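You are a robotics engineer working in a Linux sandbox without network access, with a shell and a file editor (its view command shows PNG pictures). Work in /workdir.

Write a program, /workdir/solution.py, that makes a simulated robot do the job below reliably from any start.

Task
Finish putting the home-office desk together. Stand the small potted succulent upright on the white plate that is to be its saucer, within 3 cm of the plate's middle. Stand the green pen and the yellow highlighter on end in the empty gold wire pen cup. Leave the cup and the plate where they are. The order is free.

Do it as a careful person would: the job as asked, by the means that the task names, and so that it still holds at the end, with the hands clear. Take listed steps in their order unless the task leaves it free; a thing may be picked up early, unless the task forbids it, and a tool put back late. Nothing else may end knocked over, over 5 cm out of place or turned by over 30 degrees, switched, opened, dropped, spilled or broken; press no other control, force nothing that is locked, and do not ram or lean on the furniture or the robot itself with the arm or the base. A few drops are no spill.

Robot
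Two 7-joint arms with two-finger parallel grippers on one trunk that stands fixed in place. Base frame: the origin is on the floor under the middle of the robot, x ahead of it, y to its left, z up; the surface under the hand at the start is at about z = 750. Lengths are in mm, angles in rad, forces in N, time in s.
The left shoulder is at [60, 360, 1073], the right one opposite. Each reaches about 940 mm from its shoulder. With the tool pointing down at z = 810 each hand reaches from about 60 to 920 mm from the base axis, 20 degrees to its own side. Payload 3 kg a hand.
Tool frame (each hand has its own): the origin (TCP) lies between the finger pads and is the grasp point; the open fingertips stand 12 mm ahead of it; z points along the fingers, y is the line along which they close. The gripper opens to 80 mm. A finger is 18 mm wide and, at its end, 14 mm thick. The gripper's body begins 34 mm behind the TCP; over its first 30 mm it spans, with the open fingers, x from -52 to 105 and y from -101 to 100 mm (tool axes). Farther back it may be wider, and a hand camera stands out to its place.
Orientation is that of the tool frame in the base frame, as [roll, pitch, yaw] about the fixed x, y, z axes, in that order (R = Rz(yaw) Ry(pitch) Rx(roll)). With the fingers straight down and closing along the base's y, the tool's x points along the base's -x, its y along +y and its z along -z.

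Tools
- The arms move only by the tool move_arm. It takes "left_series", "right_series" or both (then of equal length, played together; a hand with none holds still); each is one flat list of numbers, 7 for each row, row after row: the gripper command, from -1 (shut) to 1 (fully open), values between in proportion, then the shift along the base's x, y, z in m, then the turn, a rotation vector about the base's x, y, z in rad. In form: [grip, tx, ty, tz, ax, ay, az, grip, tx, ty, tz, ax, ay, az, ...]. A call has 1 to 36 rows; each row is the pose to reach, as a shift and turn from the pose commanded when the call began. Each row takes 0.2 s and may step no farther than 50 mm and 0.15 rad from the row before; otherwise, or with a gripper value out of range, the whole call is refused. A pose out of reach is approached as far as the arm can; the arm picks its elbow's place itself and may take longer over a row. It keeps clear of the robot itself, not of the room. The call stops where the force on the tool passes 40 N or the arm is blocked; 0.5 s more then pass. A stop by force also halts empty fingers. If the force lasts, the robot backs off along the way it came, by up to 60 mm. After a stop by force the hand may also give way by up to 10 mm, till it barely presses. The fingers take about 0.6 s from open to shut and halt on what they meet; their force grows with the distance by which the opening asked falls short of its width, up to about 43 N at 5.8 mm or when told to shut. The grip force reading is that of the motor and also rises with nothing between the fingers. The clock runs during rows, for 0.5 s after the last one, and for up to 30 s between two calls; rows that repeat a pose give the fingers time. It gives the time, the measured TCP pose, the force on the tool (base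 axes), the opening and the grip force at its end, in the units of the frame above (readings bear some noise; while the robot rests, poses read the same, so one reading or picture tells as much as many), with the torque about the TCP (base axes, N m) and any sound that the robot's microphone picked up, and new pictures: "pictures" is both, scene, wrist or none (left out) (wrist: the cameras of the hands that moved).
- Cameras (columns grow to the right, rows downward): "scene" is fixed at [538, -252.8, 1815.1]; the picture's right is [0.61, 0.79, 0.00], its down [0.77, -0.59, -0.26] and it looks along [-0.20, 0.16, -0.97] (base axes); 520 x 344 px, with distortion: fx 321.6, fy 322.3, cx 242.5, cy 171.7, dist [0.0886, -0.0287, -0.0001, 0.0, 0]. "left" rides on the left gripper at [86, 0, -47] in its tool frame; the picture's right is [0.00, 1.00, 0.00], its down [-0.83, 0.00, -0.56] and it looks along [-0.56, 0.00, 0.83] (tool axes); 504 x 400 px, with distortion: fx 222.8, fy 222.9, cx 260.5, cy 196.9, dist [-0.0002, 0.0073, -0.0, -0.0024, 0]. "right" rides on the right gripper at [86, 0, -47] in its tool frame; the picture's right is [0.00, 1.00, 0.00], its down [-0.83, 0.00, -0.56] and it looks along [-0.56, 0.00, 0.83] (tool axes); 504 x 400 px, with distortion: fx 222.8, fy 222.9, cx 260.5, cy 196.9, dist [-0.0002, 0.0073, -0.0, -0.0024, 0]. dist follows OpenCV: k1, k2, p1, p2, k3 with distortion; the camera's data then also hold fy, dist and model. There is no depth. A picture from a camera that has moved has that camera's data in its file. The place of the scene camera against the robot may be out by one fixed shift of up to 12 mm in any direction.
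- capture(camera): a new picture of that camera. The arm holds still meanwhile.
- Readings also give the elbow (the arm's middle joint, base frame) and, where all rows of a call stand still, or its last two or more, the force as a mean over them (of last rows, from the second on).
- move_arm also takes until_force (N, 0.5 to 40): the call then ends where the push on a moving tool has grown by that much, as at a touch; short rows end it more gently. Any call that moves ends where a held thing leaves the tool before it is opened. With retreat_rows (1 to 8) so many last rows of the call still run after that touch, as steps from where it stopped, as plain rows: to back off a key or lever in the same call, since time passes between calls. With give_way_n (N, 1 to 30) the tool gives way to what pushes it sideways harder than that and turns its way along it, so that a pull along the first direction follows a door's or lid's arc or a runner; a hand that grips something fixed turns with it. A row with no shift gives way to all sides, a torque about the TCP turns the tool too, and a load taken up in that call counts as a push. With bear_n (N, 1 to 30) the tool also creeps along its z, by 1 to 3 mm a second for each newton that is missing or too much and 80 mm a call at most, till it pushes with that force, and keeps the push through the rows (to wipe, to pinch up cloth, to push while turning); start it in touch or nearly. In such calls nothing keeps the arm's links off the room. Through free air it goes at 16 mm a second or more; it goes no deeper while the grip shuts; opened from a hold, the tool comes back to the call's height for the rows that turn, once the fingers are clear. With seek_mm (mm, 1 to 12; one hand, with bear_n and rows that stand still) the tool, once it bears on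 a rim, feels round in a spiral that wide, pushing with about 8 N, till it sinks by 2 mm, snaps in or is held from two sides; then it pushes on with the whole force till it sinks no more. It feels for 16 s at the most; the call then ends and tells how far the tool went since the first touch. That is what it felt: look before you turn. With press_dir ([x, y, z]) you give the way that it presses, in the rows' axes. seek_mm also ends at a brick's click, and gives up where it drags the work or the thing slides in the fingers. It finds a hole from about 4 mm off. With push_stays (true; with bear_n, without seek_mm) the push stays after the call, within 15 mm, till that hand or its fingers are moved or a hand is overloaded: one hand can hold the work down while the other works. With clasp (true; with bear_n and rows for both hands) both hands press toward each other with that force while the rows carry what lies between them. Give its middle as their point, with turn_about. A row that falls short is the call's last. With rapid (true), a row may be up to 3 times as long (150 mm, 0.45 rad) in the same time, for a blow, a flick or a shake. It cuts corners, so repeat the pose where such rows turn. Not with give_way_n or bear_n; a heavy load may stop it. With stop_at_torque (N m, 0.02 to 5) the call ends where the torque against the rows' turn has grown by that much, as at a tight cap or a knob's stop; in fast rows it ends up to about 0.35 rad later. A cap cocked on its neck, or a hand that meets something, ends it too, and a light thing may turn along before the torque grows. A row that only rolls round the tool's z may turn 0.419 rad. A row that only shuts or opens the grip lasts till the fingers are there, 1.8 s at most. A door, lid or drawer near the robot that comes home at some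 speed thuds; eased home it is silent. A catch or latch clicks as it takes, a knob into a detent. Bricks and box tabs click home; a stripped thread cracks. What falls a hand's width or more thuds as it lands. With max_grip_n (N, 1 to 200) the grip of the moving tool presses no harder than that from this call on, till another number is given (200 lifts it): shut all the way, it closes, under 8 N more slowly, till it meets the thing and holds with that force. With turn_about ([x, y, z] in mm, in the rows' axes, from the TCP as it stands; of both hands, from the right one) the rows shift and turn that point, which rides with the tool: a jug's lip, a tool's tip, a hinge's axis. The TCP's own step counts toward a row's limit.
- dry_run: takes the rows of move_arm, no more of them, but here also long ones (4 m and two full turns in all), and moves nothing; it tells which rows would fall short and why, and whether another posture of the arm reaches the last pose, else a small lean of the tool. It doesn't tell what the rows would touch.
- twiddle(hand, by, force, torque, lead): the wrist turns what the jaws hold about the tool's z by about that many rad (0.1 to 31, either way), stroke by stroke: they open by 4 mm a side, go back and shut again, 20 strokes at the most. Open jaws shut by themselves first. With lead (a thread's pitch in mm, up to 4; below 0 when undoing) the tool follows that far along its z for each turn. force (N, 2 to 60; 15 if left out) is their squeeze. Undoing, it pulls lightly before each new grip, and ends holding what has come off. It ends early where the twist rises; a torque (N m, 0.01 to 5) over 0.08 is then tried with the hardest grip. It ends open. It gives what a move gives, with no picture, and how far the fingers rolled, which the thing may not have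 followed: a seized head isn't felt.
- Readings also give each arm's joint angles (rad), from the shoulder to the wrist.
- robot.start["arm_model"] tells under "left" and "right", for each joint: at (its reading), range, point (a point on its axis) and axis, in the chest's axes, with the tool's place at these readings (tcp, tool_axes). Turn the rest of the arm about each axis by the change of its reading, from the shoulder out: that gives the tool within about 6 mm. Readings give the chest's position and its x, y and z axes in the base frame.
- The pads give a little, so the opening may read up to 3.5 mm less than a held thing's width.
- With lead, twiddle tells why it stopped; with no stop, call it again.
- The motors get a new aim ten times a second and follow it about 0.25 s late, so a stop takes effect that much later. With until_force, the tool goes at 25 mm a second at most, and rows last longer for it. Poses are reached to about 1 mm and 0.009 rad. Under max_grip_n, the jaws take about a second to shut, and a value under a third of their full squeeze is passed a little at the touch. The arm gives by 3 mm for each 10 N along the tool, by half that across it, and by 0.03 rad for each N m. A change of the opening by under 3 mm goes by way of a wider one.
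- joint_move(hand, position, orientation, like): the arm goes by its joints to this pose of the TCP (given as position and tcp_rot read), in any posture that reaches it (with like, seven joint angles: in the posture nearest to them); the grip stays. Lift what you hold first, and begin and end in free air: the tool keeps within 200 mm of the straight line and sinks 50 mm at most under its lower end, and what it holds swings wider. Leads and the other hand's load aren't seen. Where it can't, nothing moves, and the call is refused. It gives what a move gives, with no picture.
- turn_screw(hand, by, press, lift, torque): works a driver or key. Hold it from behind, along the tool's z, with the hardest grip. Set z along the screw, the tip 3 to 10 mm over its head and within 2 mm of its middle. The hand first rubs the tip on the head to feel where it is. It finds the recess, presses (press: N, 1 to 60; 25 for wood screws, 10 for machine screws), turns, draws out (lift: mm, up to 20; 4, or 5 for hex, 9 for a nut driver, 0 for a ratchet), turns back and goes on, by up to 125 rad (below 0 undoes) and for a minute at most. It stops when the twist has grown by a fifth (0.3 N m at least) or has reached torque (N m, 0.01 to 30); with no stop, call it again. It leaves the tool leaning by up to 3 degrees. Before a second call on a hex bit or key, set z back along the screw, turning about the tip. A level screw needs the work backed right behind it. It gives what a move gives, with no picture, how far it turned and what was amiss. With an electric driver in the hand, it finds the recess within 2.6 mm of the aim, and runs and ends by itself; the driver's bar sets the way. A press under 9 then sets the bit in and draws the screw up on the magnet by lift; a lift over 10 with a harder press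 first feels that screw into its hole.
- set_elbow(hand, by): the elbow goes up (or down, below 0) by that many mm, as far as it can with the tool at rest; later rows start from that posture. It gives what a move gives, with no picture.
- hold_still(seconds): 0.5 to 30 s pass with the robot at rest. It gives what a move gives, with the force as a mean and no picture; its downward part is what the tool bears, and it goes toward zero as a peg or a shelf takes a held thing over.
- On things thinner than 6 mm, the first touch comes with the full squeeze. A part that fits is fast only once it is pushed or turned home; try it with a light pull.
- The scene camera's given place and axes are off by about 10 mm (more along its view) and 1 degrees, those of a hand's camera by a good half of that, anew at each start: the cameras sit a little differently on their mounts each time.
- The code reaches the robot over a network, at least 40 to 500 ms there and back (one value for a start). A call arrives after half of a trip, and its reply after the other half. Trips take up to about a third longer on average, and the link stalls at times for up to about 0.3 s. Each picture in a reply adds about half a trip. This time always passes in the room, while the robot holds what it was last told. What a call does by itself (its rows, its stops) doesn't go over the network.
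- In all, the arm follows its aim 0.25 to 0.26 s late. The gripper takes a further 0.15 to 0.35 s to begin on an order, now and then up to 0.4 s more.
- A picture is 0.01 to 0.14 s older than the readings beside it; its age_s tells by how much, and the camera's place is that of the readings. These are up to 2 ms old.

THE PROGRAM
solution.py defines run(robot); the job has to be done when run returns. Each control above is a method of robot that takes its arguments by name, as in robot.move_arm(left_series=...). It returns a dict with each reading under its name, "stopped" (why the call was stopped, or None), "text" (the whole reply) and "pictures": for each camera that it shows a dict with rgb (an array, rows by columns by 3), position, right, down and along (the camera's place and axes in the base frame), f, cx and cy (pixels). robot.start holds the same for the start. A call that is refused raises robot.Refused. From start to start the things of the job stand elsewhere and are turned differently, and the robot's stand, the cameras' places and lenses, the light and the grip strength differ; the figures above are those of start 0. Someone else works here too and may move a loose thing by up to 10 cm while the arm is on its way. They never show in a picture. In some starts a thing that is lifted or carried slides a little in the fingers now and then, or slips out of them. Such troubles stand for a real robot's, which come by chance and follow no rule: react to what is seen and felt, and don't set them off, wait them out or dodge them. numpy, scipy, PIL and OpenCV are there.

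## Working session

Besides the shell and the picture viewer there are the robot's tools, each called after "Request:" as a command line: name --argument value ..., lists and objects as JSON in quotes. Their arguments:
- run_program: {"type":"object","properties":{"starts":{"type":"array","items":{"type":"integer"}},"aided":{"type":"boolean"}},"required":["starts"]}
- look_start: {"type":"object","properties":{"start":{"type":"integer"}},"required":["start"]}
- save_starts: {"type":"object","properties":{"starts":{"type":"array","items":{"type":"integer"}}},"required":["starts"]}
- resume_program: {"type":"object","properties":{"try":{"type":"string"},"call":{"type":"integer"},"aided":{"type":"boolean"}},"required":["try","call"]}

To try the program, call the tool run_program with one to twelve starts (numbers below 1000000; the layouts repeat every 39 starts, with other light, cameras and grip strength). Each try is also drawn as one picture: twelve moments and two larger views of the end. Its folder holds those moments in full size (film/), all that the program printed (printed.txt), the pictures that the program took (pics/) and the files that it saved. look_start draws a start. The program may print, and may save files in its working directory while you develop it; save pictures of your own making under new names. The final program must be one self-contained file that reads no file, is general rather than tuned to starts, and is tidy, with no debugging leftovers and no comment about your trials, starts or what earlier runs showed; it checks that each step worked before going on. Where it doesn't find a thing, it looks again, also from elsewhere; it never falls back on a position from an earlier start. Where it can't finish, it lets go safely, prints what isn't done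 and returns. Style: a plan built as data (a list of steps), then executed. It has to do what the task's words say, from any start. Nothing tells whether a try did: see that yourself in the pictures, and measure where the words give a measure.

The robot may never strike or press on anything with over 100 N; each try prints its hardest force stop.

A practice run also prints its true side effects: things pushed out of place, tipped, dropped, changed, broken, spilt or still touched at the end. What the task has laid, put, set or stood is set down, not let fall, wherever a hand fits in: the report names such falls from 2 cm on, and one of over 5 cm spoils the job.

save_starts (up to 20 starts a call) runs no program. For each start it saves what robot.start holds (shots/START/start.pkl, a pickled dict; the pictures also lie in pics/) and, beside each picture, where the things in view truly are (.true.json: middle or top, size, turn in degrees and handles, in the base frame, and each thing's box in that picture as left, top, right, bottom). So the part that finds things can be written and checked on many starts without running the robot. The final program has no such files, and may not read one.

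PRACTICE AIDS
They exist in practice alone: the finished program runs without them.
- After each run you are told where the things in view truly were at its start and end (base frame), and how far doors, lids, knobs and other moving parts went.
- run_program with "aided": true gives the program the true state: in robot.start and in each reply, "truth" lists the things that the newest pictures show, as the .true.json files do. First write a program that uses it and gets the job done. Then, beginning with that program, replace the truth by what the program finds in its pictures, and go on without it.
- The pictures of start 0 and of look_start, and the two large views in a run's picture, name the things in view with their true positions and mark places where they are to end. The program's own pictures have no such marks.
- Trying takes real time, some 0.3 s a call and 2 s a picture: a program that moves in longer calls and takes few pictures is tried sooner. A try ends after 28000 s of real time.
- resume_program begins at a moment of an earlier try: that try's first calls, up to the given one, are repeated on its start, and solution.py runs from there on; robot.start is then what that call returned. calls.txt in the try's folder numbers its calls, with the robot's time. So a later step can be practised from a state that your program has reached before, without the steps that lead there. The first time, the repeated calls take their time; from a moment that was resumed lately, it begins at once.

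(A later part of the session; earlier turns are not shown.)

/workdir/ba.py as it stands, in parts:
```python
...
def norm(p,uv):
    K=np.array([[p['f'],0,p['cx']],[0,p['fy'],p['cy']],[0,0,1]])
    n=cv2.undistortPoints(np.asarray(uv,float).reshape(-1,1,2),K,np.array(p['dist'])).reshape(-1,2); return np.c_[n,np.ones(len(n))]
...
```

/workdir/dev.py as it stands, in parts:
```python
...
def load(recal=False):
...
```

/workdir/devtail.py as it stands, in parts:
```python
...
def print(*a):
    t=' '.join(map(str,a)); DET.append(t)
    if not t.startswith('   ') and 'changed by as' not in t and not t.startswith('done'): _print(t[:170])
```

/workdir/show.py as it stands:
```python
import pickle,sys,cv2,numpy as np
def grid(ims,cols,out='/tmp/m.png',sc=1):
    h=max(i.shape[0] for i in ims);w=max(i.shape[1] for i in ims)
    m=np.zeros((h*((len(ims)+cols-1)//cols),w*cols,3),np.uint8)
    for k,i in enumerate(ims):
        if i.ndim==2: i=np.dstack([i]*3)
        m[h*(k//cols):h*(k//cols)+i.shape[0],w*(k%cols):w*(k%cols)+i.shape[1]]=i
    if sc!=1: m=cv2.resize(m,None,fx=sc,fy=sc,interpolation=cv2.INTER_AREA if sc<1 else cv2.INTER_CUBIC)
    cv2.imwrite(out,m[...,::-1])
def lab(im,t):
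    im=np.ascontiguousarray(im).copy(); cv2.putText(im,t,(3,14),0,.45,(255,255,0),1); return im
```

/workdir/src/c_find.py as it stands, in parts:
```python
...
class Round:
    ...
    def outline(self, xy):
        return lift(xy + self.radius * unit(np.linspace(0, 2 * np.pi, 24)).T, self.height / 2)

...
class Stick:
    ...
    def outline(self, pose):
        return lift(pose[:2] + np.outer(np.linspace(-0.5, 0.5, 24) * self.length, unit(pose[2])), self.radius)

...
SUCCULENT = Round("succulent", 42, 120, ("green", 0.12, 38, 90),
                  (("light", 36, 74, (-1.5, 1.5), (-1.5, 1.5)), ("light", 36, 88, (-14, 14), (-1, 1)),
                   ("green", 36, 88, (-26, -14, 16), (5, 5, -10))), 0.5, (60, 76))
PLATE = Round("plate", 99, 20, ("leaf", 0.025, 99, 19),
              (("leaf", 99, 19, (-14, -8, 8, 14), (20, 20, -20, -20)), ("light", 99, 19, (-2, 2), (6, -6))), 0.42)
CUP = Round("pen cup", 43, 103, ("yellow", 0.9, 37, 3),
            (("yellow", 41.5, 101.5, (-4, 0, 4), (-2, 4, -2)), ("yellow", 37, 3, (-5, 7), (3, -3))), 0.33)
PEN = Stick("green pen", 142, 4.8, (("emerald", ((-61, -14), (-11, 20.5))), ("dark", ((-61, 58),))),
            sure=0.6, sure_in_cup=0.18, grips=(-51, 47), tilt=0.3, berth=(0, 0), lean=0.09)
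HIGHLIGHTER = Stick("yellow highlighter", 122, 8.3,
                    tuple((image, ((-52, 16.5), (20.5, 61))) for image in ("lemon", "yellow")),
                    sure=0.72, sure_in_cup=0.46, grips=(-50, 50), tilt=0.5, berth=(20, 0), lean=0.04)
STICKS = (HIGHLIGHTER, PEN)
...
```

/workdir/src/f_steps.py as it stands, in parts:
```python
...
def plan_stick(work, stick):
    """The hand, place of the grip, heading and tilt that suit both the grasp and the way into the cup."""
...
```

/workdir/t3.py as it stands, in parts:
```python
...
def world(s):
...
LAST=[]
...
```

View /tmp/m.png

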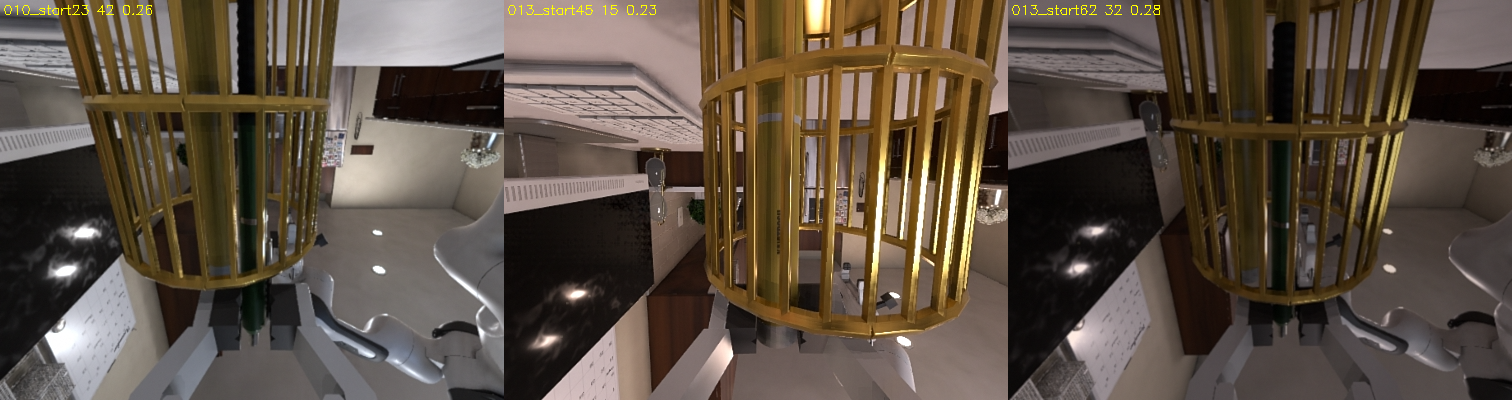

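```bash
cd /workdir; cat > t17.py <<'E'
from t3 import *
rng=np.random.default_rng(int(sys.argv[1])); res=[]
for n in range(50):
    s=int(rng.choice([0,1,2,3,4,5,6,7,13,16])); w=world(s); w.places[SUCCULENT]=w.places[PLATE]; cup=w.places[CUP]
    st=STICKS[n%2]
    if st is PEN: del w.places[HIGHLIGHTER]; w.in_cup[HIGHLIGHTER]=np.array([[17,0,753],[17,0,875.]])
    while True:
        p=np.r_[cup+rng.uniform([-200,-200],[50,200]),rng.uniform(0,6.28)]
        o=st.outline(p)[:,:2]; gap=np.linalg.norm(o-cup,axis=1).min()-43-st.radius
        if 0<gap<70 and o[:,0].max()<cup[0]+100 and (st is PEN or min(np.linalg.norm(o-q[:2],axis=1).min() for q in PEN.outline(w.places[PEN]))>15): break
    w.places[st]=p
    try: r=plan_stick(w,st); c=LAST[0]
    except Trouble: r=None; c=np.inf
    res.append((st.name[:1],cup,p,gap,c,r and r[3]))
pickle.dump(res,open(f'/tmp/p{sys.argv[1]}.pkl','wb'))
E
(python t17.py 0 & python t17.py 1; wait); cat > t18.py <<'E'
from dev import *
r=sum((pickle.load(open(f'/tmp/p{i}.pkl','rb')) for i in (0,1)),[])
im=np.full((600,1200,3),255,np.uint8)
for k,n in enumerate('yg'):
    P=lambda xy:(int(300+600*k-xy[1]*1.2),int(200-xy[0]*1.2))
    cv2.circle(im,P([0,0]),int(43*1.2),(0,140,200),2)
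    for name,cup,p,gap,c,t in r:
        if name!=n: continue
        o=STICKS[k].outline(p)[:,:2]-cup; cv2.line(im,P(o[0]),P(o[-1]),(0,0,255) if c==np.inf else (0,160,255) if c>30 else (190,190,190),2 if c>30 else 1)
cv2.imwrite('/tmp/m.png',im)
print([(x[0],round(x[3])) for x in r if x[4]==np.inf]); print([(x[0],round(x[3]),round(x[4]),round(x[5],2)) for x in r if 30<x[4]<np.inf])
E
python t18.py
```

```text
[('g', 2), ('y', 4), ('y', 17)]
[('g', 18, 33, np.float64(0.75))]
```

View /tmp/m.png

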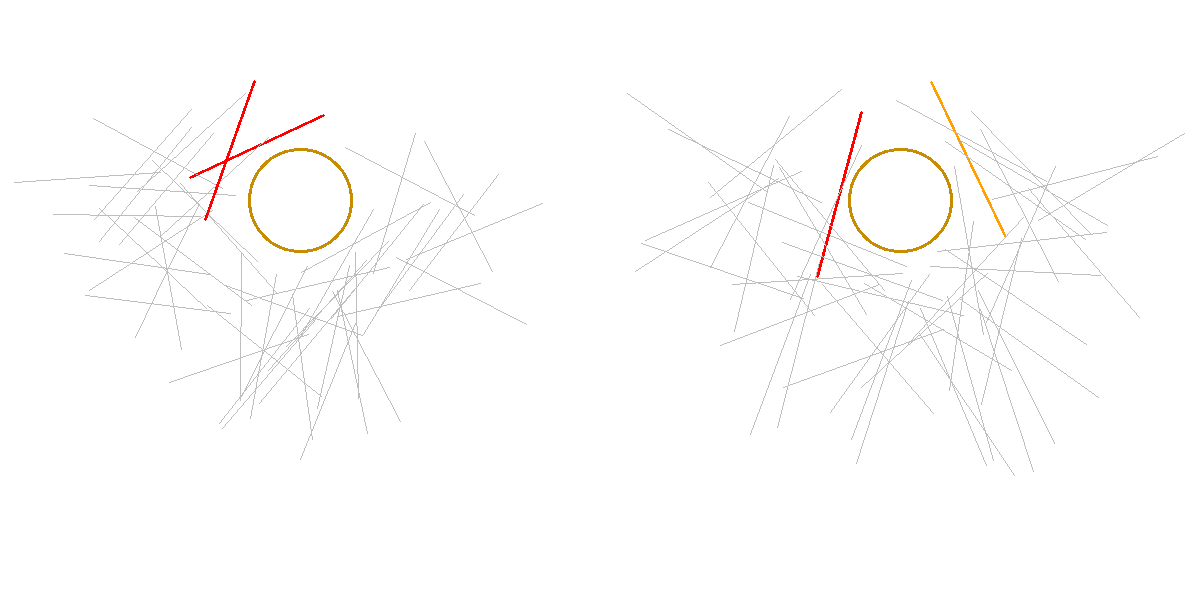

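Request:
run_program --starts '[78,79,80,81,82,83,85,86,87,88,89,90]'

```text
start 78: the program ran to its end; ended at 334 s after 118 calls; force stops 0; side effects: none; picture: runs/014_start78/film.png
truly, at the start (base frame, mm): potted succulent middle [481.0, 102.0, 810.0], turned -175.0 degrees; side plate middle [405.0, -418.0, 760.0], turned 102.0 degrees; pen middle [310.0, -20.0, 755.0], turned 105.0 degrees; pen cup top [550.0, 210.0, 753.0], turned -90.0 degrees; highlighter middle [369.0, 261.0, 758.0], turned -108.0 degrees; pen cup middle [550.0, 210.0, 801.0], turned -90.0 degrees; stapler arm middle [716.0, -311.0, 791.0], turned to -0.0 degrees (shut 0.0, open 9.0); mug middle [670.0, -120.0, 797.0], turned -120.0 degrees; stapler middle [715.0, -310.0, 766.0], turned -62.0 degrees; number pad clear key middle [674.0, 341.0, 761.0], slid to -0.0 (shut 0.0, open 2.0); number pad plus key middle [695.0, 312.0, 761.0], slid to -0.0 (shut 0.0, open 2.0); mouse middle [710.0, 190.0, 766.0], turned -90.0 degrees; number pad dot key middle [695.0, 331.0, 761.0], slid to -0.0 (shut 0.0, open 2.0); number pad zero key middle [695.0, 360.0, 761.0], slid to -0.0 (shut 0.0, open 2.0); number pad dash key middle [715.0, 312.0, 761.0], slid to -0.0 (shut 0.0, open 2.0); whiteboard eraser middle [660.0, 75.0, 764.0], turned -66.0 degrees
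truly, at the end (base frame, mm): potted succulent middle [401.0, -418.0, 816.0], turned -176.0 degrees; side plate middle [405.0, -418.0, 760.0], turned 102.0 degrees; pen middle [536.0, 232.0, 824.0], turned -61.0 degrees; pen cup top [550.0, 210.0, 753.0], turned -90.0 degrees; highlighter middle [566.0, 215.0, 815.0], turned -96.0 degrees; rubber stamp middle [600.0, -650.0, 789.0], turned -55.0 degrees; ink pad middle [625.0, -750.0, 758.0], turned -90.0 degrees; space key middle [674.0, 557.0, 761.0], slid to -0.0 (shut 0.0, open 2.0); notebook middle [670.0, -510.0, 756.0], turned -99.0 degrees; print key middle [674.0, 489.0, 761.0], slid to -0.0 (shut 0.0, open 2.0); shift key middle [695.0, 638.0, 761.0], slid to -0.0 (shut 0.0, open 2.0); v key middle [695.0, 548.0, 761.0], slid to -0.0 (shut 0.0, open 2.0); b key middle [695.0, 528.0, 761.0], slid to -0.0 (shut 0.0, open 2.0); left arrow key middle [674.0, 465.0, 761.0], slid to -0.0 (shut 0.0, open 2.0); n key middle [695.0, 509.0, 761.0], slid to -0.0 (shut 0.0, open 2.0); up arrow key middle [674.0, 445.0, 761.0], slid to -0.0 (shut 0.0, open 2.0)
truly, parts that move: stapler arm turns from 0 (shut) to 9 (open) degrees: -0 at the start, -0 to -0 on the way, -0 at the end; number pad clear key slides from 0 (shut) to 2 (open) mm: -0 at the start, -0 to -0 on the way, -0 at the end; number pad plus key slides from 0 (shut) to 2 (open) mm: -0 at the start, -0 to -0 on the way, -0 at the end; number pad dot key slides from 0 (shut) to 2 (open) mm: -0 at the start, -0 to -0 on the way, -0 at the end; number pad zero key slides from 0 (shut) to 2 (open) mm: -0 at the start, -0 to -0 on the way, -0 at the end; number pad dash key slides from 0 (shut) to 2 (open) mm: -0 at the start, -0 to -0 on the way, -0 at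 the end; left mouse button slides from 0 (shut) to 1 (open) mm: -0 at the start, -0 to -0 on the way, -0 at the end; label feed button slides from 0 (shut) to 2 (open) mm: -0 at the start, -0 to -0 on the way, -0 at the end
stand the succulent on the plate: the succulent has been moved
t 333.9 real 592

start 79: the program ran to its end; ended at 584 s after 196 calls; force stops 0; side effects: none; picture: runs/014_start79/film.png
truly, at the start (base frame, mm): potted succulent middle [505.0, -43.0, 810.0], turned 78.0 degrees; side plate middle [412.0, -367.0, 760.0], turned -66.0 degrees; pen middle [441.0, 30.0, 755.0], turned -4.0 degrees; pen cup top [550.0, 110.0, 753.0], turned -90.0 degrees; highlighter middle [558.0, 278.0, 758.0], turned 52.0 degrees; mug middle [670.0, -220.0, 797.0], turned -120.0 degrees; stapler arm middle [716.0, -411.0, 791.0], turned to -0.0 degrees (shut 0.0, open 9.0); stapler middle [715.0, -410.0, 766.0], turned -62.0 degrees; pen cup middle [550.0, 110.0, 801.0], turned -90.0 degrees; planner middle [939.0, -352.0, 870.0], turned -90.0 degrees; label feed button middle [808.0, -98.0, 790.0], slid to -0.0 (shut 0.0, open 2.0); diary middle [939.0, -392.0, 870.0], turned -90.0 degrees; number pad clear key middle [674.0, 241.0, 761.0], slid to -0.0 (shut 0.0, open 2.0); right arrow key middle [674.0, 306.0, 761.0], slid to -0.0 (shut 0.0, open 2.0); whiteboard eraser middle [660.0, -25.0, 764.0], turned -66.0 degrees; number pad dot key middle [695.0, 231.0, 761.0], slid to -0.0 (shut 0.0, open 2.0)
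truly, at the end (base frame, mm): potted succulent middle [412.0, -366.0, 816.0], turned 79.0 degrees; side plate middle [412.0, -367.0, 760.0], turned -66.0 degrees; pen middle [536.0, 132.0, 823.0], turned -67.0 degrees; pen cup top [550.0, 110.0, 753.0], turned -90.0 degrees; highlighter middle [565.0, 112.0, 815.0], turned -86.0 degrees; rubber stamp middle [600.0, -750.0, 789.0], turned -55.0 degrees; notebook middle [670.0, -610.0, 756.0], turned -99.0 degrees; ctrl key middle [674.0, 548.0, 761.0], slid to -0.0 (shut 0.0, open 2.0); alt key middle [674.0, 523.0, 761.0], slid to -0.0 (shut 0.0, open 2.0); shift key middle [695.0, 538.0, 761.0], slid to -0.0 (shut 0.0, open 2.0); space key middle [674.0, 457.0, 761.0], slid to -0.0 (shut 0.0, open 2.0); z key middle [695.0, 506.0, 761.0], slid to -0.0 (shut 0.0, open 2.0)
truly, parts that move: stapler arm turns from 0 (shut) to 9 (open) degrees: -0 at the start, -0 to -0 on the way, -0 at the end; label feed button slides from 0 (shut) to 2 (open) mm: -0 at the start, -0 to -0 on the way, -0 at the end; number pad clear key slides from 0 (shut) to 2 (open) mm: -0 at the start, -0 to -0 on the way, -0 at the end; right arrow key slides from 0 (shut) to 2 (open) mm: -0 at the start, -0 to -0 on the way, -0 at the end; number pad dot key slides from 0 (shut) to 2 (open) mm: -0 at the start, -0 to -0 on the way, -0 at the end; number pad plus key slides from 0 (shut) to 2 (open) mm: -0 at the start, -0 to -0 on the way, -0 at the end; number pad zero key slides from 0 (shut) to 2 (open) mm: -0 at the start, -0 to -0 on the way, -0 at the end; down arrow key slides from 0 (shut) to 2 (open) mm: -0 at the start, -0 to -0 on the way, -0 at the end
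t 575.7 real 1032

start 80: the program ran to its end; ended at 593 s after 226 calls; force stops 0; side effects: none; picture: runs/014_start80/film.png
truly, at the start (base frame, mm): potted succulent middle [493.0, -9.0, 810.0], turned 168.0 degrees; side plate middle [361.0, -175.0, 760.0], turned -179.0 degrees; pen middle [350.0, 30.0, 755.0], turned 101.0 degrees; pen cup top [500.0, 210.0, 753.0], turned -90.0 degrees; highlighter middle [445.0, 334.0, 758.0], turned -98.0 degrees; mug middle [620.0, -120.0, 797.0], turned -120.0 degrees; number pad clear key middle [624.0, 341.0, 761.0], slid to -0.0 (shut 0.0, open 2.0); right arrow key middle [624.0, 406.0, 761.0], slid to -0.0 (shut 0.0, open 2.0); down arrow key middle [624.0, 426.0, 761.0], slid to -0.0 (shut 0.0, open 2.0); number pad zero key middle [645.0, 360.0, 761.0], slid to -0.0 (shut 0.0, open 2.0); stapler arm middle [666.0, -311.0, 791.0], turned to -0.0 degrees (shut 0.0, open 9.0); number pad dot key middle [645.0, 331.0, 761.0], slid to -0.0 (shut 0.0, open 2.0); right shift key middle [645.0, 409.0, 761.0], slid to -0.0 (shut 0.0, open 2.0); up arrow key middle [624.0, 445.0, 761.0], slid to -0.0 (shut 0.0, open 2.0); number pad plus key middle [645.0, 312.0, 761.0], slid to -0.0 (shut 0.0, open 2.0); pen cup middle [500.0, 210.0, 801.0], turned -90.0 degrees
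truly, at the end (base frame, mm): potted succulent middle [361.0, -177.0, 816.0], turned 169.0 degrees; side plate middle [361.0, -175.0, 760.0], turned -179.0 degrees; pen middle [497.0, 233.0, 823.0], turned -83.0 degrees; pen cup top [500.0, 210.0, 753.0], turned -90.0 degrees; highlighter middle [516.0, 203.0, 815.0], turned 95.0 degrees; rubber stamp middle [550.0, -650.0, 789.0], turned -55.0 degrees; ink pad middle [575.0, -750.0, 758.0], turned -90.0 degrees; alt key middle [624.0, 623.0, 761.0], slid to -0.0 (shut 0.0, open 2.0); space key middle [624.0, 557.0, 761.0], slid to -0.0 (shut 0.0, open 2.0); ctrl key middle [624.0, 648.0, 761.0], slid to -0.0 (shut 0.0, open 2.0); notebook middle [620.0, -510.0, 756.0], turned -99.0 degrees; z key middle [645.0, 606.0, 761.0], slid to -0.0 (shut 0.0, open 2.0); x key middle [645.0, 587.0, 761.0], slid to -0.0 (shut 0.0, open 2.0); c key middle [645.0, 567.0, 761.0], slid to -0.0 (shut 0.0, open 2.0); shift key middle [645.0, 638.0, 761.0], slid to -0.0 (shut 0.0, open 2.0); v key middle [645.0, 548.0, 761.0], slid to -0.0 (shut 0.0, open 2.0)
truly, parts that move: number pad clear key slides from 0 (shut) to 2 (open) mm: -0 at the start, -0 to -0 on the way, -0 at the end; right arrow key slides from 0 (shut) to 2 (open) mm: -0 at the start, -0 to -0 on the way, -0 at the end; down arrow key slides from 0 (shut) to 2 (open) mm: -0 at the start, -0 to -0 on the way, -0 at the end; number pad zero key slides from 0 (shut) to 2 (open) mm: -0 at the start, -0 to -0 on the way, -0 at the end; stapler arm turns from 0 (shut) to 9 (open) degrees: -0 at the start, -0 to -0 on the way, -0 at the end; number pad dot key slides from 0 (shut) to 2 (open) mm: -0 at the start, -0 to -0 on the way, -0 at the end; right shift key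 slides from 0 (shut) to 2 (open) mm: -0 at the start, -0 to -0 on the way, -0 at the end; up arrow key slides from 0 (shut) to 2 (open) mm: -0 at the start, -0 to -0 on the way, -0 at the end
133 l n=8 [ 454.5  384.3 1010.     4.6    0.5] err [-0.8 -2.2  0.8] w 0.0 F [-0.2  0.5  0.8] q [ 0.07 -0.29 -0.31  2.54  0.43  1.11  0.96] dq 0.03 stopped in row 8 (left 
stand the highlighter in the cup: left hand: stopped in row 8 (left hand): the held thing left the tool; the commanded pose is now the measured one
stand the highlighter in the cup: the yellow highlighter is not in the fingers
271 l n=28 [ 428.8  209.2 1010.     1.6   -0.2] err [16.1 99.9 -0.1] w 0.2 F [ 0.1 -1.   1.5] q [ 0.35 -0.29 -0.24  2.51 -0.01  1.13  0.27] dq 1.46 stopped in row 13 (lef
stand the highlighter in the cup: left hand: stopped in row 13 (left hand): the held thing left the tool; the commanded pose is now the measured one
355 l n=39 [498.8 232.1 874.7   1.6  -1.4] err [ 0.1 -0.9 55.8] w 0.2 F [ 0.8 -0.1 -0.1] q [ 1.77 -0.71 -1.9   2.48  0.91  0.91 -2.46] dq 0.16 stopped in row 26 (left han
stand the pen in the cup: the green pen is not in the fingers
stand the highlighter in the cup: the yellow highlighter is not in the fingers
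t 593.0 real 1016

start 81: the program ran to its end; ended at 284 s after 106 calls; force stops 0; side effects: none; picture: runs/014_start81/film.png
truly, at the start (base frame, mm): potted succulent middle [530.0, 19.0, 810.0], turned -90.0 degrees; side plate middle [441.0, -280.0, 760.0], turned -13.0 degrees; pen middle [451.0, 39.0, 755.0], turned 96.0 degrees; pen cup top [600.0, 210.0, 753.0], turned -90.0 degrees; highlighter middle [423.0, 369.0, 758.0], turned 47.0 degrees; mug middle [720.0, -120.0, 797.0], turned -120.0 degrees; pen cup middle [600.0, 210.0, 801.0], turned -90.0 degrees; number pad clear key middle [724.0, 341.0, 761.0], slid to -0.0 (shut 0.0, open 2.0); right arrow key middle [724.0, 406.0, 761.0], slid to -0.0 (shut 0.0, open 2.0); down arrow key middle [724.0, 426.0, 761.0], slid to -0.0 (shut 0.0, open 2.0); number pad zero key middle [745.0, 360.0, 761.0], slid to -0.0 (shut 0.0, open 2.0); up arrow key middle [724.0, 445.0, 761.0], slid to -0.0 (shut 0.0, open 2.0); number pad dot key middle [745.0, 331.0, 761.0], slid to -0.0 (shut 0.0, open 2.0); right shift key middle [745.0, 409.0, 761.0], slid to -0.0 (shut 0.0, open 2.0); number pad plus key middle [745.0, 312.0, 761.0], slid to -0.0 (shut 0.0, open 2.0); left arrow key middle [724.0, 465.0, 761.0], slid to -0.0 (shut 0.0, open 2.0)
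truly, at the end (base frame, mm): potted succulent middle [442.0, -278.0, 816.0], turned -90.0 degrees; side plate middle [441.0, -280.0, 760.0], turned -13.0 degrees; pen middle [585.0, 231.0, 823.0], turned -69.0 degrees; pen cup top [600.0, 210.0, 753.0], turned -90.0 degrees; highlighter middle [616.0, 211.0, 815.0], turned -86.0 degrees; rubber stamp middle [650.0, -650.0, 789.0], turned -55.0 degrees; ink pad middle [675.0, -750.0, 758.0], turned -90.0 degrees; right desk drawer middle [500.0, -505.0, 654.0], slid to 0.0 (shut 0.0, open 320.0)
truly, parts that move: number pad clear key slides from 0 (shut) to 2 (open) mm: -0 at the start, -0 to -0 on the way, -0 at the end; right arrow key slides from 0 (shut) to 2 (open) mm: -0 at the start, -0 to -0 on the way, -0 at the end; down arrow key slides from 0 (shut) to 2 (open) mm: -0 at the start, -0 to -0 on the way, -0 at the end; number pad zero key slides from 0 (shut) to 2 (open) mm: -0 at the start, -0 to -0 on the way, -0 at the end; up arrow key slides from 0 (shut) to 2 (open) mm: -0 at the start, -0 to -0 on the way, -0 at the end; number pad dot key slides from 0 (shut) to 2 (open) mm: -0 at the start, -0 to -0 on the way, -0 at the end; right shift key slides from 0 (shut) to 2 (open) mm: -0 at the start, -0 to -0 on the way, -0 at the end; number pad plus key slides from 0 (shut) to 2 (open) mm: -0 at the start, -0 to -0 on the way, -0 at the end
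t 284.1 real 543

start 82: the program ran to its end; ended at 784 s after 265 calls; force stops 0; side effects: none; picture: runs/014_start82/film.png
truly, at the start (base frame, mm): potted succulent middle [529.0, -27.0, 810.0], turned -58.0 degrees; side plate middle [382.0, -259.0, 760.0], turned -58.0 degrees; pen middle [424.0, 11.0, 755.0], turned -108.0 degrees; pen cup top [550.0, 160.0, 753.0], turned -90.0 degrees; highlighter middle [440.0, 259.0, 758.0], turned -108.0 degrees; mug middle [670.0, -170.0, 797.0], turned -120.0 degrees; number pad clear key middle [674.0, 291.0, 761.0], slid to -0.0 (shut 0.0, open 2.0); number pad zero key middle [694.0, 310.0, 761.0], slid to -0.0 (shut 0.0, open 2.0); right arrow key middle [674.0, 356.0, 761.0], slid to -0.0 (shut 0.0, open 2.0); number pad dot key middle [694.0, 281.0, 761.0], slid to -0.0 (shut 0.0, open 2.0); number pad plus key middle [694.0, 262.0, 761.0], slid to -0.0 (shut 0.0, open 2.0); down arrow key middle [674.0, 376.0, 761.0], slid to -0.0 (shut 0.0, open 2.0); right shift key middle [694.0, 359.0, 761.0], slid to -0.0 (shut 0.0, open 2.0); number pad two key middle [715.0, 301.0, 761.0], slid to -0.0 (shut 0.0, open 2.0); number pad one key middle [715.0, 320.0, 761.0], slid to -0.0 (shut 0.0, open 2.0); number pad three key middle [715.0, 281.0, 761.0], slid to -0.0 (shut 0.0, open 2.0)
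truly, at the end (base frame, mm): potted succulent middle [382.0, -260.0, 816.0], turned -50.0 degrees; side plate middle [382.0, -259.0, 760.0], turned -58.0 degrees; pen middle [551.0, 136.0, 822.0], turned -82.0 degrees; pen cup top [550.0, 160.0, 753.0], turned -90.0 degrees; highlighter middle [567.0, 170.0, 815.0], turned -64.0 degrees; rubber stamp middle [600.0, -700.0, 789.0], turned -55.0 degrees; ctrl key middle [674.0, 598.0, 761.0], slid to -0.0 (shut 0.0, open 2.0); alt key middle [674.0, 573.0, 761.0], slid to -0.0 (shut 0.0, open 2.0); notebook middle [670.0, -560.0, 756.0], turned -99.0 degrees; space key middle [674.0, 508.0, 761.0], slid to -0.0 (shut 0.0, open 2.0); right desk drawer middle [450.0, -554.0, 654.0], slid to 0.0 (shut 0.0, open 320.0); shift key middle [694.0, 588.0, 761.0], slid to -0.0 (shut 0.0, open 2.0); ink pad middle [625.0, -800.0, 758.0], turned -90.0 degrees; z key middle [694.0, 556.0, 761.0], slid to -0.0 (shut 0.0, open 2.0); x key middle [694.0, 537.0, 761.0], slid to -0.0 (shut 0.0, open 2.0); c key middle [694.0, 517.0, 761.0], slid to -0.0 (shut 0.0, open 2.0)
truly, parts that move: number pad clear key slides from 0 (shut) to 2 (open) mm: -0 at the start, -0 to -0 on the way, -0 at the end; number pad zero key slides from 0 (shut) to 2 (open) mm: -0 at the start, -0 to -0 on the way, -0 at the end; right arrow key slides from 0 (shut) to 2 (open) mm: -0 at the start, -0 to -0 on the way, -0 at the end; number pad dot key slides from 0 (shut) to 2 (open) mm: -0 at the start, -0 to -0 on the way, -0 at the end; number pad plus key slides from 0 (shut) to 2 (open) mm: -0 at the start, -0 to -0 on the way, -0 at the end; down arrow key slides from 0 (shut) to 2 (open) mm: -0 at the start, -0 to -0 on the way, -0 at the end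; right shift key slides from 0 (shut) to 2 (open) mm: -0 at the start, -0 to -0 on the way, -0 at the end; number pad two key slides from 0 (shut) to 2 (open) mm: -0 at the start, -0 to -0 on the way, -0 at the end
stand the succulent on the plate: the succulent has been moved
177 l n=6 [455.1 307.1 765.8   4.4   0.5] err [0.4 0.1 0.2] w 15.1 F [ 0.1 -0.7  0.6] q [ 0.22  0.38 -0.17  2.51  1.02  0.66  0.38] dq 0.01 stopped in row 6 (left hand): 
188 l n=27 [ 476.5  160.7 1010.     1.6   -0.2] err [-1.6 14.6  0.1] w 0.0 F [ 1.1 -0.5  0.4] q [ 0.55 -0.23 -0.15  2.51  0.05  0.81 -0.93] dq 0.31 stopped in row 24 (lef
stand the highlighter in the cup: left hand: stopped in row 24 (left hand): the held thing left the tool; the commanded pose is now the measured one
267 r n=6 [416.3 264.5 806.1   5.4   0.5] err [ 0.4 -0.5  0.4] w 0.0 F [-0.7  0.5  0.4] q [ 0.95  1.07  0.35  1.12 -0.78  1.34 -0.79] dq 0.0 stopped in row 6 (right hand)
stand the highlighter in the cup: right hand: stopped in row 6 (right hand): the held thing left the tool; the commanded pose is now the measured one
350 r n=8 [ 418.3  265.5 1010.     5.4    0.5] err [ 0.4 -0.1 -8.6] w 0.3 F [-0.4  0.2  1.5] q [ 0.95  0.84  0.38  1.02 -0.69  1.62 -0.9 ] dq 0.03 stopped in row 8 (right
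stand the highlighter in the cup: right hand: stopped in row 8 (right hand): the held thing left the tool; the commanded pose is now the measured one
438 l n=22 [ 486.3  123.6 1010.     2.1   -0.2] err [ -8.4 -13.6   0.2] w 0.0 F [ 0.3 -0.1  0.2] q [ 0.29 -0.13  0.24  2.4   0.05  0.81 -0.06] dq 0.61 stopped in row 18 (
stand the pen in the cup: left hand: stopped in row 18 (left hand): the held thing left the tool; the commanded pose is now the measured one
624 l n=10 [ 476.6  158.5 1010.     1.6   -0.2] err [ 0.4 -1.  -0.4] w 0.0 F [ 0.2 -0.4  0.2] q [ 0.41 -0.2   0.01  2.48  0.19  0.81 -1.28] dq 0.0 stopped in row 10 (left
stand the highlighter in the cup: left hand: stopped in row 10 (left hand): the held thing left the tool; the commanded pose is now the measured one
t 783.8 real 1306

start 83: the program ran to its end; ended at 291 s after 106 calls; force stops 0; side effects: none; picture: runs/014_start83/film.png
truly, at the start (base frame, mm): potted succulent middle [571.0, -40.0, 810.0], turned -80.0 degrees; side plate middle [476.0, -375.0, 760.0], turned -106.0 degrees; pen middle [413.0, -86.0, 755.0], turned 162.0 degrees; pen cup top [600.0, 110.0, 753.0], turned -90.0 degrees; highlighter middle [530.0, 317.0, 758.0], turned 177.0 degrees; mug middle [720.0, -220.0, 797.0], turned -120.0 degrees; pen cup middle [600.0, 110.0, 801.0], turned -90.0 degrees; stapler arm middle [766.0, -411.0, 791.0], turned to -0.0 degrees (shut 0.0, open 9.0); number pad clear key middle [724.0, 241.0, 761.0], slid to -0.0 (shut 0.0, open 2.0); right arrow key middle [724.0, 306.0, 761.0], slid to -0.0 (shut 0.0, open 2.0); number pad plus key middle [745.0, 212.0, 761.0], slid to -0.0 (shut 0.0, open 2.0); number pad dot key middle [745.0, 231.0, 761.0], slid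 to -0.0 (shut 0.0, open 2.0); number pad zero key middle [745.0, 260.0, 761.0], slid to -0.0 (shut 0.0, open 2.0); down arrow key middle [724.0, 326.0, 761.0], slid to -0.0 (shut 0.0, open 2.0); whiteboard eraser middle [710.0, -25.0, 764.0], turned -66.0 degrees; up arrow key middle [724.0, 345.0, 761.0], slid to -0.0 (shut 0.0, open 2.0)
truly, at the end (base frame, mm): potted succulent middle [475.0, -374.0, 816.0], turned -80.0 degrees; side plate middle [476.0, -375.0, 760.0], turned -106.0 degrees; pen middle [585.0, 131.0, 823.0], turned -70.0 degrees; pen cup top [600.0, 110.0, 753.0], turned -90.0 degrees; highlighter middle [617.0, 113.0, 815.0], turned -94.0 degrees; rubber stamp middle [650.0, -750.0, 789.0], turned -55.0 degrees; right desk drawer middle [500.0, -605.0, 654.0], slid to 0.0 (shut 0.0, open 320.0)
truly, parts that move: stapler arm turns from 0 (shut) to 9 (open) degrees: -0 at the start, -0 to -0 on the way, -0 at the end; number pad clear key slides from 0 (shut) to 2 (open) mm: -0 at the start, -0 to -0 on the way, -0 at the end; right arrow key slides from 0 (shut) to 2 (open) mm: -0 at the start, -0 to -0 on the way, -0 at the end; number pad plus key slides from 0 (shut) to 2 (open) mm: -0 at the start, -0 to -0 on the way, -0 at the end; number pad dot key slides from 0 (shut) to 2 (open) mm: -0 at the start, -0 to -0 on the way, -0 at the end; number pad zero key slides from 0 (shut) to 2 (open) mm: -0 at the start, -0 to -0 on the way, -0 at the end; down arrow key slides from 0 (shut) to 2 (open) mm: -0 at the start, -0 to -0 on the way, -0 at the end; up arrow key slides from 0 (shut) to 2 (open) mm: -0 at the start, -0 to -0 on the way, -0 at the end
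t 290.5 real 572

start 85: the program ran to its end; ended at 266 s after 106 calls; force stops 0; side effects: none; picture: runs/014_start85/film.png
truly, at the start (base frame, mm): potted succulent middle [503.0, -175.0, 810.0], turned -133.0 degrees; side plate middle [457.0, -495.0, 760.0], turned 158.0 degrees; pen middle [391.0, -22.0, 755.0], turned -57.0 degrees; pen cup top [600.0, 110.0, 753.0], turned -90.0 degrees; highlighter middle [512.0, 46.0, 758.0], turned -78.0 degrees; pen cup middle [600.0, 110.0, 801.0], turned -90.0 degrees; mug middle [720.0, -220.0, 797.0], turned -120.0 degrees; stapler arm middle [766.0, -411.0, 791.0], turned to -0.0 degrees (shut 0.0, open 9.0); stapler middle [765.0, -410.0, 766.0], turned -62.0 degrees; right desk drawer middle [500.0, -604.0, 654.0], slid to 0.0 (shut 0.0, open 320.0); notebook middle [720.0, -610.0, 756.0], turned -99.0 degrees
truly, at the end (base frame, mm): potted succulent middle [455.0, -497.0, 816.0], turned -133.0 degrees; side plate middle [457.0, -495.0, 760.0], turned 158.0 degrees; pen middle [585.0, 131.0, 823.0], turned 110.0 degrees; pen cup top [600.0, 110.0, 753.0], turned -90.0 degrees; highlighter middle [614.0, 111.0, 815.0], turned -86.0 degrees; rubber stamp middle [650.0, -750.0, 789.0], turned -55.0 degrees
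truly, parts that move: stapler arm turns from 0 (shut) to 9 (open) degrees: -0 at the start, -0 to -0 on the way, -0 at the end; right desk drawer slides from 0 (shut) to 320 (open) mm: 0 at the start, 0 to 0 on the way, 0 at the end; number pad clear key slides from 0 (shut) to 2 (open) mm: -0 at the start, -0 to -0 on the way, -0 at the end; right arrow key slides from 0 (shut) to 2 (open) mm: -0 at the start, -0 to -0 on the way, -0 at the end; number pad plus key slides from 0 (shut) to 2 (open) mm: -0 at the start, -0 to -0 on the way, -0 at the end; number pad dot key slides from 0 (shut) to 2 (open) mm: -0 at the start, -0 to -0 on the way, -0 at the end; number pad zero key slides from 0 (shut) to 2 (open) mm: -0 at the start, -0 to -0 on the way, -0 at the end; down arrow key slides from 0 (shut) to 2 (open) mm: -0 at the start, -0 to -0 on the way, -0 at the end
t 265.6 real 475

start 86: the program ran to its end; ended at 304 s after 117 calls; force stops 0; side effects: none; picture: runs/014_start86/film.png
truly, at the start (base frame, mm): potted succulent middle [434.0, -160.0, 810.0], turned 104.0 degrees; side plate middle [381.0, -384.0, 760.0], turned -173.0 degrees; pen middle [340.0, 3.0, 755.0], turned 53.0 degrees; pen cup top [500.0, 160.0, 753.0], turned -90.0 degrees; highlighter middle [453.0, 266.0, 758.0], turned -12.0 degrees; mug middle [620.0, -170.0, 797.0], turned -120.0 degrees; number pad plus key middle [645.0, 262.0, 761.0], slid to -0.0 (shut 0.0, open 2.0); number pad dash key middle [665.0, 262.0, 761.0], slid to -0.0 (shut 0.0, open 2.0); number pad dot key middle [645.0, 281.0, 761.0], slid to -0.0 (shut 0.0, open 2.0); pen cup middle [500.0, 160.0, 801.0], turned -90.0 degrees; number pad clear key middle [624.0, 291.0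, 761.0], slid to -0.0 (shut 0.0, open 2.0); number pad three key middle [665.0, 281.0, 761.0], slid to -0.0 (shut 0.0, open 2.0); number pad star key middle [686.0, 262.0, 761.0], slid to -0.0 (shut 0.0, open 2.0); left mouse button middle [690.0, 153.0, 767.0], slid to -0.0 (shut 0.0, open 1.0); mouse middle [660.0, 140.0, 766.0], turned -90.0 degrees; number pad zero key middle [645.0, 310.0, 761.0], slid to -0.0 (shut 0.0, open 2.0)
truly, at the end (base frame, mm): potted succulent middle [380.0, -386.0, 816.0], turned 104.0 degrees; side plate middle [381.0, -384.0, 760.0], turned -173.0 degrees; pen middle [499.0, 187.0, 823.0], turned 79.0 degrees; pen cup top [500.0, 160.0, 753.0], turned -90.0 degrees; highlighter middle [517.0, 157.0, 815.0], turned 85.0 degrees; rubber stamp middle [550.0, -700.0, 789.0], turned -55.0 degrees; ctrl key middle [624.0, 598.0, 761.0], slid to -0.0 (shut 0.0, open 2.0); alt key middle [624.0, 573.0, 761.0], slid to -0.0 (shut 0.0, open 2.0); notebook middle [620.0, -560.0, 756.0], turned -99.0 degrees; space key middle [624.0, 507.0, 761.0], slid to -0.0 (shut 0.0, open 2.0); shift key middle [645.0, 588.0, 761.0], slid to -0.0 (shut 0.0, open 2.0); z key middle [645.0, 556.0, 761.0], slid to -0.0 (shut 0.0, open 2.0); x key middle [645.0, 537.0, 761.0], slid to -0.0 (shut 0.0, open 2.0); c key middle [645.0, 517.0, 761.0], slid to -0.0 (shut 0.0, open 2.0); v key middle [645.0, 498.0, 761.0], slid to -0.0 (shut 0.0, open 2.0); caps key middle [665.0, 593.0, 761.0], slid to -0.0 (shut 0.0, open 2.0)
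truly, parts that move: number pad plus key slides from 0 (shut) to 2 (open) mm: -0 at the start, -0 to -0 on the way, -0 at the end; number pad dash key slides from 0 (shut) to 2 (open) mm: -0 at the start, -0 to -0 on the way, -0 at the end; number pad dot key slides from 0 (shut) to 2 (open) mm: -0 at the start, -0 to -0 on the way, -0 at the end; number pad clear key slides from 0 (shut) to 2 (open) mm: -0 at the start, -0 to -0 on the way, -0 at the end; number pad three key slides from 0 (shut) to 2 (open) mm: -0 at the start, -0 to -0 on the way, -0 at the end; number pad star key slides from 0 (shut) to 2 (open) mm: -0 at the start, -0 to -0 on the way, -0 at the end; left mouse button slides from 0 (shut) to 1 (open) mm: -0 at the start, -0 to -0 on the way, -0 at the end; number pad zero key slides from 0 (shut) to 2 (open) mm: -0 at the start, -0 to -0 on the way, -0 at the end
t 303.6 real 587

start 87: the program ran to its end; ended at 331 s after 126 calls; force stops 0; side effects: none; picture: runs/014_start87/film.png
truly, at the start (base frame, mm): potted succulent middle [521.0, -121.0, 810.0], turned -110.0 degrees; side plate middle [437.0, -431.0, 760.0], turned -42.0 degrees; pen middle [464.0, 22.0, 755.0], turned 173.0 degrees; pen cup top [600.0, 160.0, 753.0], turned -90.0 degrees; highlighter middle [369.0, 221.0, 758.0], turned 49.0 degrees; pen cup middle [600.0, 160.0, 801.0], turned -90.0 degrees; number pad clear key middle [724.0, 291.0, 761.0], slid to -0.0 (shut 0.0, open 2.0); mouse middle [760.0, 140.0, 766.0], turned -90.0 degrees; number pad plus key middle [745.0, 262.0, 761.0], slid to -0.0 (shut 0.0, open 2.0); number pad dot key middle [745.0, 281.0, 761.0], slid to -0.0 (shut 0.0, open 2.0); mug middle [720.0, -170.0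, 797.0], turned -120.0 degrees; whiteboard eraser middle [710.0, 25.0, 764.0], turned -66.0 degrees; number pad zero key middle [745.0, 310.0, 761.0], slid to -0.0 (shut 0.0, open 2.0); number pad dash key middle [765.0, 262.0, 761.0], slid to -0.0 (shut 0.0, open 2.0); right arrow key middle [724.0, 356.0, 761.0], slid to -0.0 (shut 0.0, open 2.0); number pad three key middle [765.0, 281.0, 761.0], slid to -0.0 (shut 0.0, open 2.0)
truly, at the end (base frame, mm): potted succulent middle [436.0, -433.0, 816.0], turned -110.0 degrees; side plate middle [437.0, -431.0, 760.0], turned -42.0 degrees; pen middle [588.0, 179.0, 822.0], turned -60.0 degrees; pen cup top [600.0, 160.0, 753.0], turned -90.0 degrees; highlighter middle [617.0, 162.0, 815.0], turned -85.0 degrees; rubber stamp middle [650.0, -700.0, 789.0], turned -55.0 degrees
truly, parts that move: number pad clear key slides from 0 (shut) to 2 (open) mm: -0 at the start, -0 to -0 on the way, -0 at the end; number pad plus key slides from 0 (shut) to 2 (open) mm: -0 at the start, -0 to -0 on the way, -0 at the end; number pad dot key slides from 0 (shut) to 2 (open) mm: -0 at the start, -0 to -0 on the way, -0 at the end; number pad zero key slides from 0 (shut) to 2 (open) mm: -0 at the start, -0 to -0 on the way, -0 at the end; number pad dash key slides from 0 (shut) to 2 (open) mm: -0 at the start, -0 to -0 on the way, -0 at the end; right arrow key slides from 0 (shut) to 2 (open) mm: -0 at the start, -0 to -0 on the way, -0 at the end; number pad three key slides from 0 (shut) to 2 (open) mm: -0 at the start, -0 to -0 on the way, -0 at the end; stapler arm turns from 0 (shut) to 9 (open) degrees: -0 at the start, -0 to -0 on the way, -0 at the end
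stand the pen in the cup: the green pen has been moved
t 331.1 real 644

start 88: the program ran to its end; ended at 341 s after 119 calls; force stops 0; side effects: none; picture: runs/014_start88/film.png
truly, at the start (base frame, mm): potted succulent middle [371.0, 37.0, 810.0], turned 2.0 degrees; side plate middle [400.0, -319.0, 760.0], turned 118.0 degrees; pen middle [333.0, -80.0, 755.0], turned 34.0 degrees; pen cup top [550.0, 160.0, 753.0], turned -90.0 degrees; highlighter middle [330.0, 327.0, 758.0], turned -29.0 degrees; right arrow key middle [674.0, 356.0, 761.0], slid to -0.0 (shut 0.0, open 2.0); down arrow key middle [674.0, 376.0, 761.0], slid to -0.0 (shut 0.0, open 2.0); up arrow key middle [674.0, 395.0, 761.0], slid to -0.0 (shut 0.0, open 2.0); left arrow key middle [674.0, 415.0, 761.0], slid to -0.0 (shut 0.0, open 2.0); number pad clear key middle [674.0, 291.0, 761.0], slid to -0.0 (shut 0.0, open 2.0); right shift key middle [695.0, 359.0, 761.0], slid to -0.0 (shut 0.0, open 2.0); slash key middle [695.0, 381.0, 761.0], slid to -0.0 (shut 0.0, open 2.0); dot key middle [695.0, 400.0, 761.0], slid to -0.0 (shut 0.0, open 2.0); print key middle [674.0, 439.0, 761.0], slid to -0.0 (shut 0.0, open 2.0); number pad zero key middle [695.0, 310.0, 761.0], slid to -0.0 (shut 0.0, open 2.0); comma key middle [695.0, 420.0, 761.0], slid to -0.0 (shut 0.0, open 2.0)
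truly, at the end (base frame, mm): potted succulent middle [399.0, -321.0, 816.0], turned 2.0 degrees; side plate middle [400.0, -319.0, 760.0], turned 118.0 degrees; pen middle [535.0, 180.0, 823.0], turned -62.0 degrees; pen cup top [550.0, 160.0, 753.0], turned -90.0 degrees; highlighter middle [566.0, 162.0, 815.0], turned -103.0 degrees; rubber stamp middle [600.0, -700.0, 789.0], turned -55.0 degrees; ctrl key middle [674.0, 598.0, 761.0], slid to -0.0 (shut 0.0, open 2.0); alt key middle [674.0, 573.0, 761.0], slid to -0.0 (shut 0.0, open 2.0); notebook middle [670.0, -560.0, 756.0], turned -99.0 degrees; space key middle [674.0, 507.0, 761.0], slid to -0.0 (shut 0.0, open 2.0); right desk drawer middle [450.0, -555.0, 654.0], slid to 0.0 (shut 0.0, open 320.0); ink pad middle [625.0, -800.0, 758.0], turned -90.0 degrees; shift key middle [695.0, 588.0, 761.0], slid to -0.0 (shut 0.0, open 2.0); z key middle [695.0, 556.0, 761.0], slid to -0.0 (shut 0.0, open 2.0); x key middle [695.0, 537.0, 761.0], slid to -0.0 (shut 0.0, open 2.0); c key middle [695.0, 517.0, 761.0], slid to -0.0 (shut 0.0, open 2.0)
truly, parts that move: right arrow key slides from 0 (shut) to 2 (open) mm: -0 at the start, -0 to -0 on the way, -0 at the end; down arrow key slides from 0 (shut) to 2 (open) mm: -0 at the start, -0 to -0 on the way, -0 at the end; up arrow key slides from 0 (shut) to 2 (open) mm: -0 at the start, -0 to -0 on the way, -0 at the end; left arrow key slides from 0 (shut) to 2 (open) mm: -0 at the start, -0 to -0 on the way, -0 at the end; number pad clear key slides from 0 (shut) to 2 (open) mm: -0 at the start, -0 to -0 on the way, -0 at the end; right shift key slides from 0 (shut) to 2 (open) mm: -0 at the start, -0 to -0 on the way, -0 at the end; slash key slides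 from 0 (shut) to 2 (open) mm: -0 at the start, -0 to -0 on the way, -0 at the end; dot key slides from 0 (shut) to 2 (open) mm: -0 at the start, -0 to -0 on the way, -0 at the end
stand the highlighter in the cup: the yellow highlighter has been moved
t 341.3 real 596

start 89: the program ran to its end; ended at 320 s after 119 calls; force stops 0; side effects: none; picture: runs/014_start89/film.png
truly, at the start (base frame, mm): potted succulent middle [358.0, -114.0, 810.0], turned -88.0 degrees; side plate middle [374.0, -402.0, 760.0], turned -171.0 degrees; pen middle [385.0, 19.0, 755.0], turned 113.0 degrees; pen cup top [550.0, 160.0, 753.0], turned -90.0 degrees; highlighter middle [514.0, 365.0, 758.0], turned -159.0 degrees; pen cup middle [550.0, 160.0, 801.0], turned -90.0 degrees; number pad clear key middle [674.0, 291.0, 761.0], slid to -0.0 (shut 0.0, open 2.0); number pad plus key middle [695.0, 262.0, 761.0], slid to -0.0 (shut 0.0, open 2.0); number pad dot key middle [695.0, 281.0, 761.0], slid to -0.0 (shut 0.0, open 2.0); number pad zero key middle [695.0, 310.0, 761.0], slid to -0.0 (shut 0.0, open 2.0); right arrow key middle [674.0, 356.0, 761.0], slid to -0.0 (shut 0.0, open 2.0); number pad dash key middle [715.0, 262.0, 761.0], slid to -0.0 (shut 0.0, open 2.0); number pad three key middle [715.0, 281.0, 761.0], slid to -0.0 (shut 0.0, open 2.0); down arrow key middle [674.0, 376.0, 761.0], slid to -0.0 (shut 0.0, open 2.0); number pad two key middle [715.0, 301.0, 761.0], slid to -0.0 (shut 0.0, open 2.0); right shift key middle [695.0, 359.0, 761.0], slid to -0.0 (shut 0.0, open 2.0)
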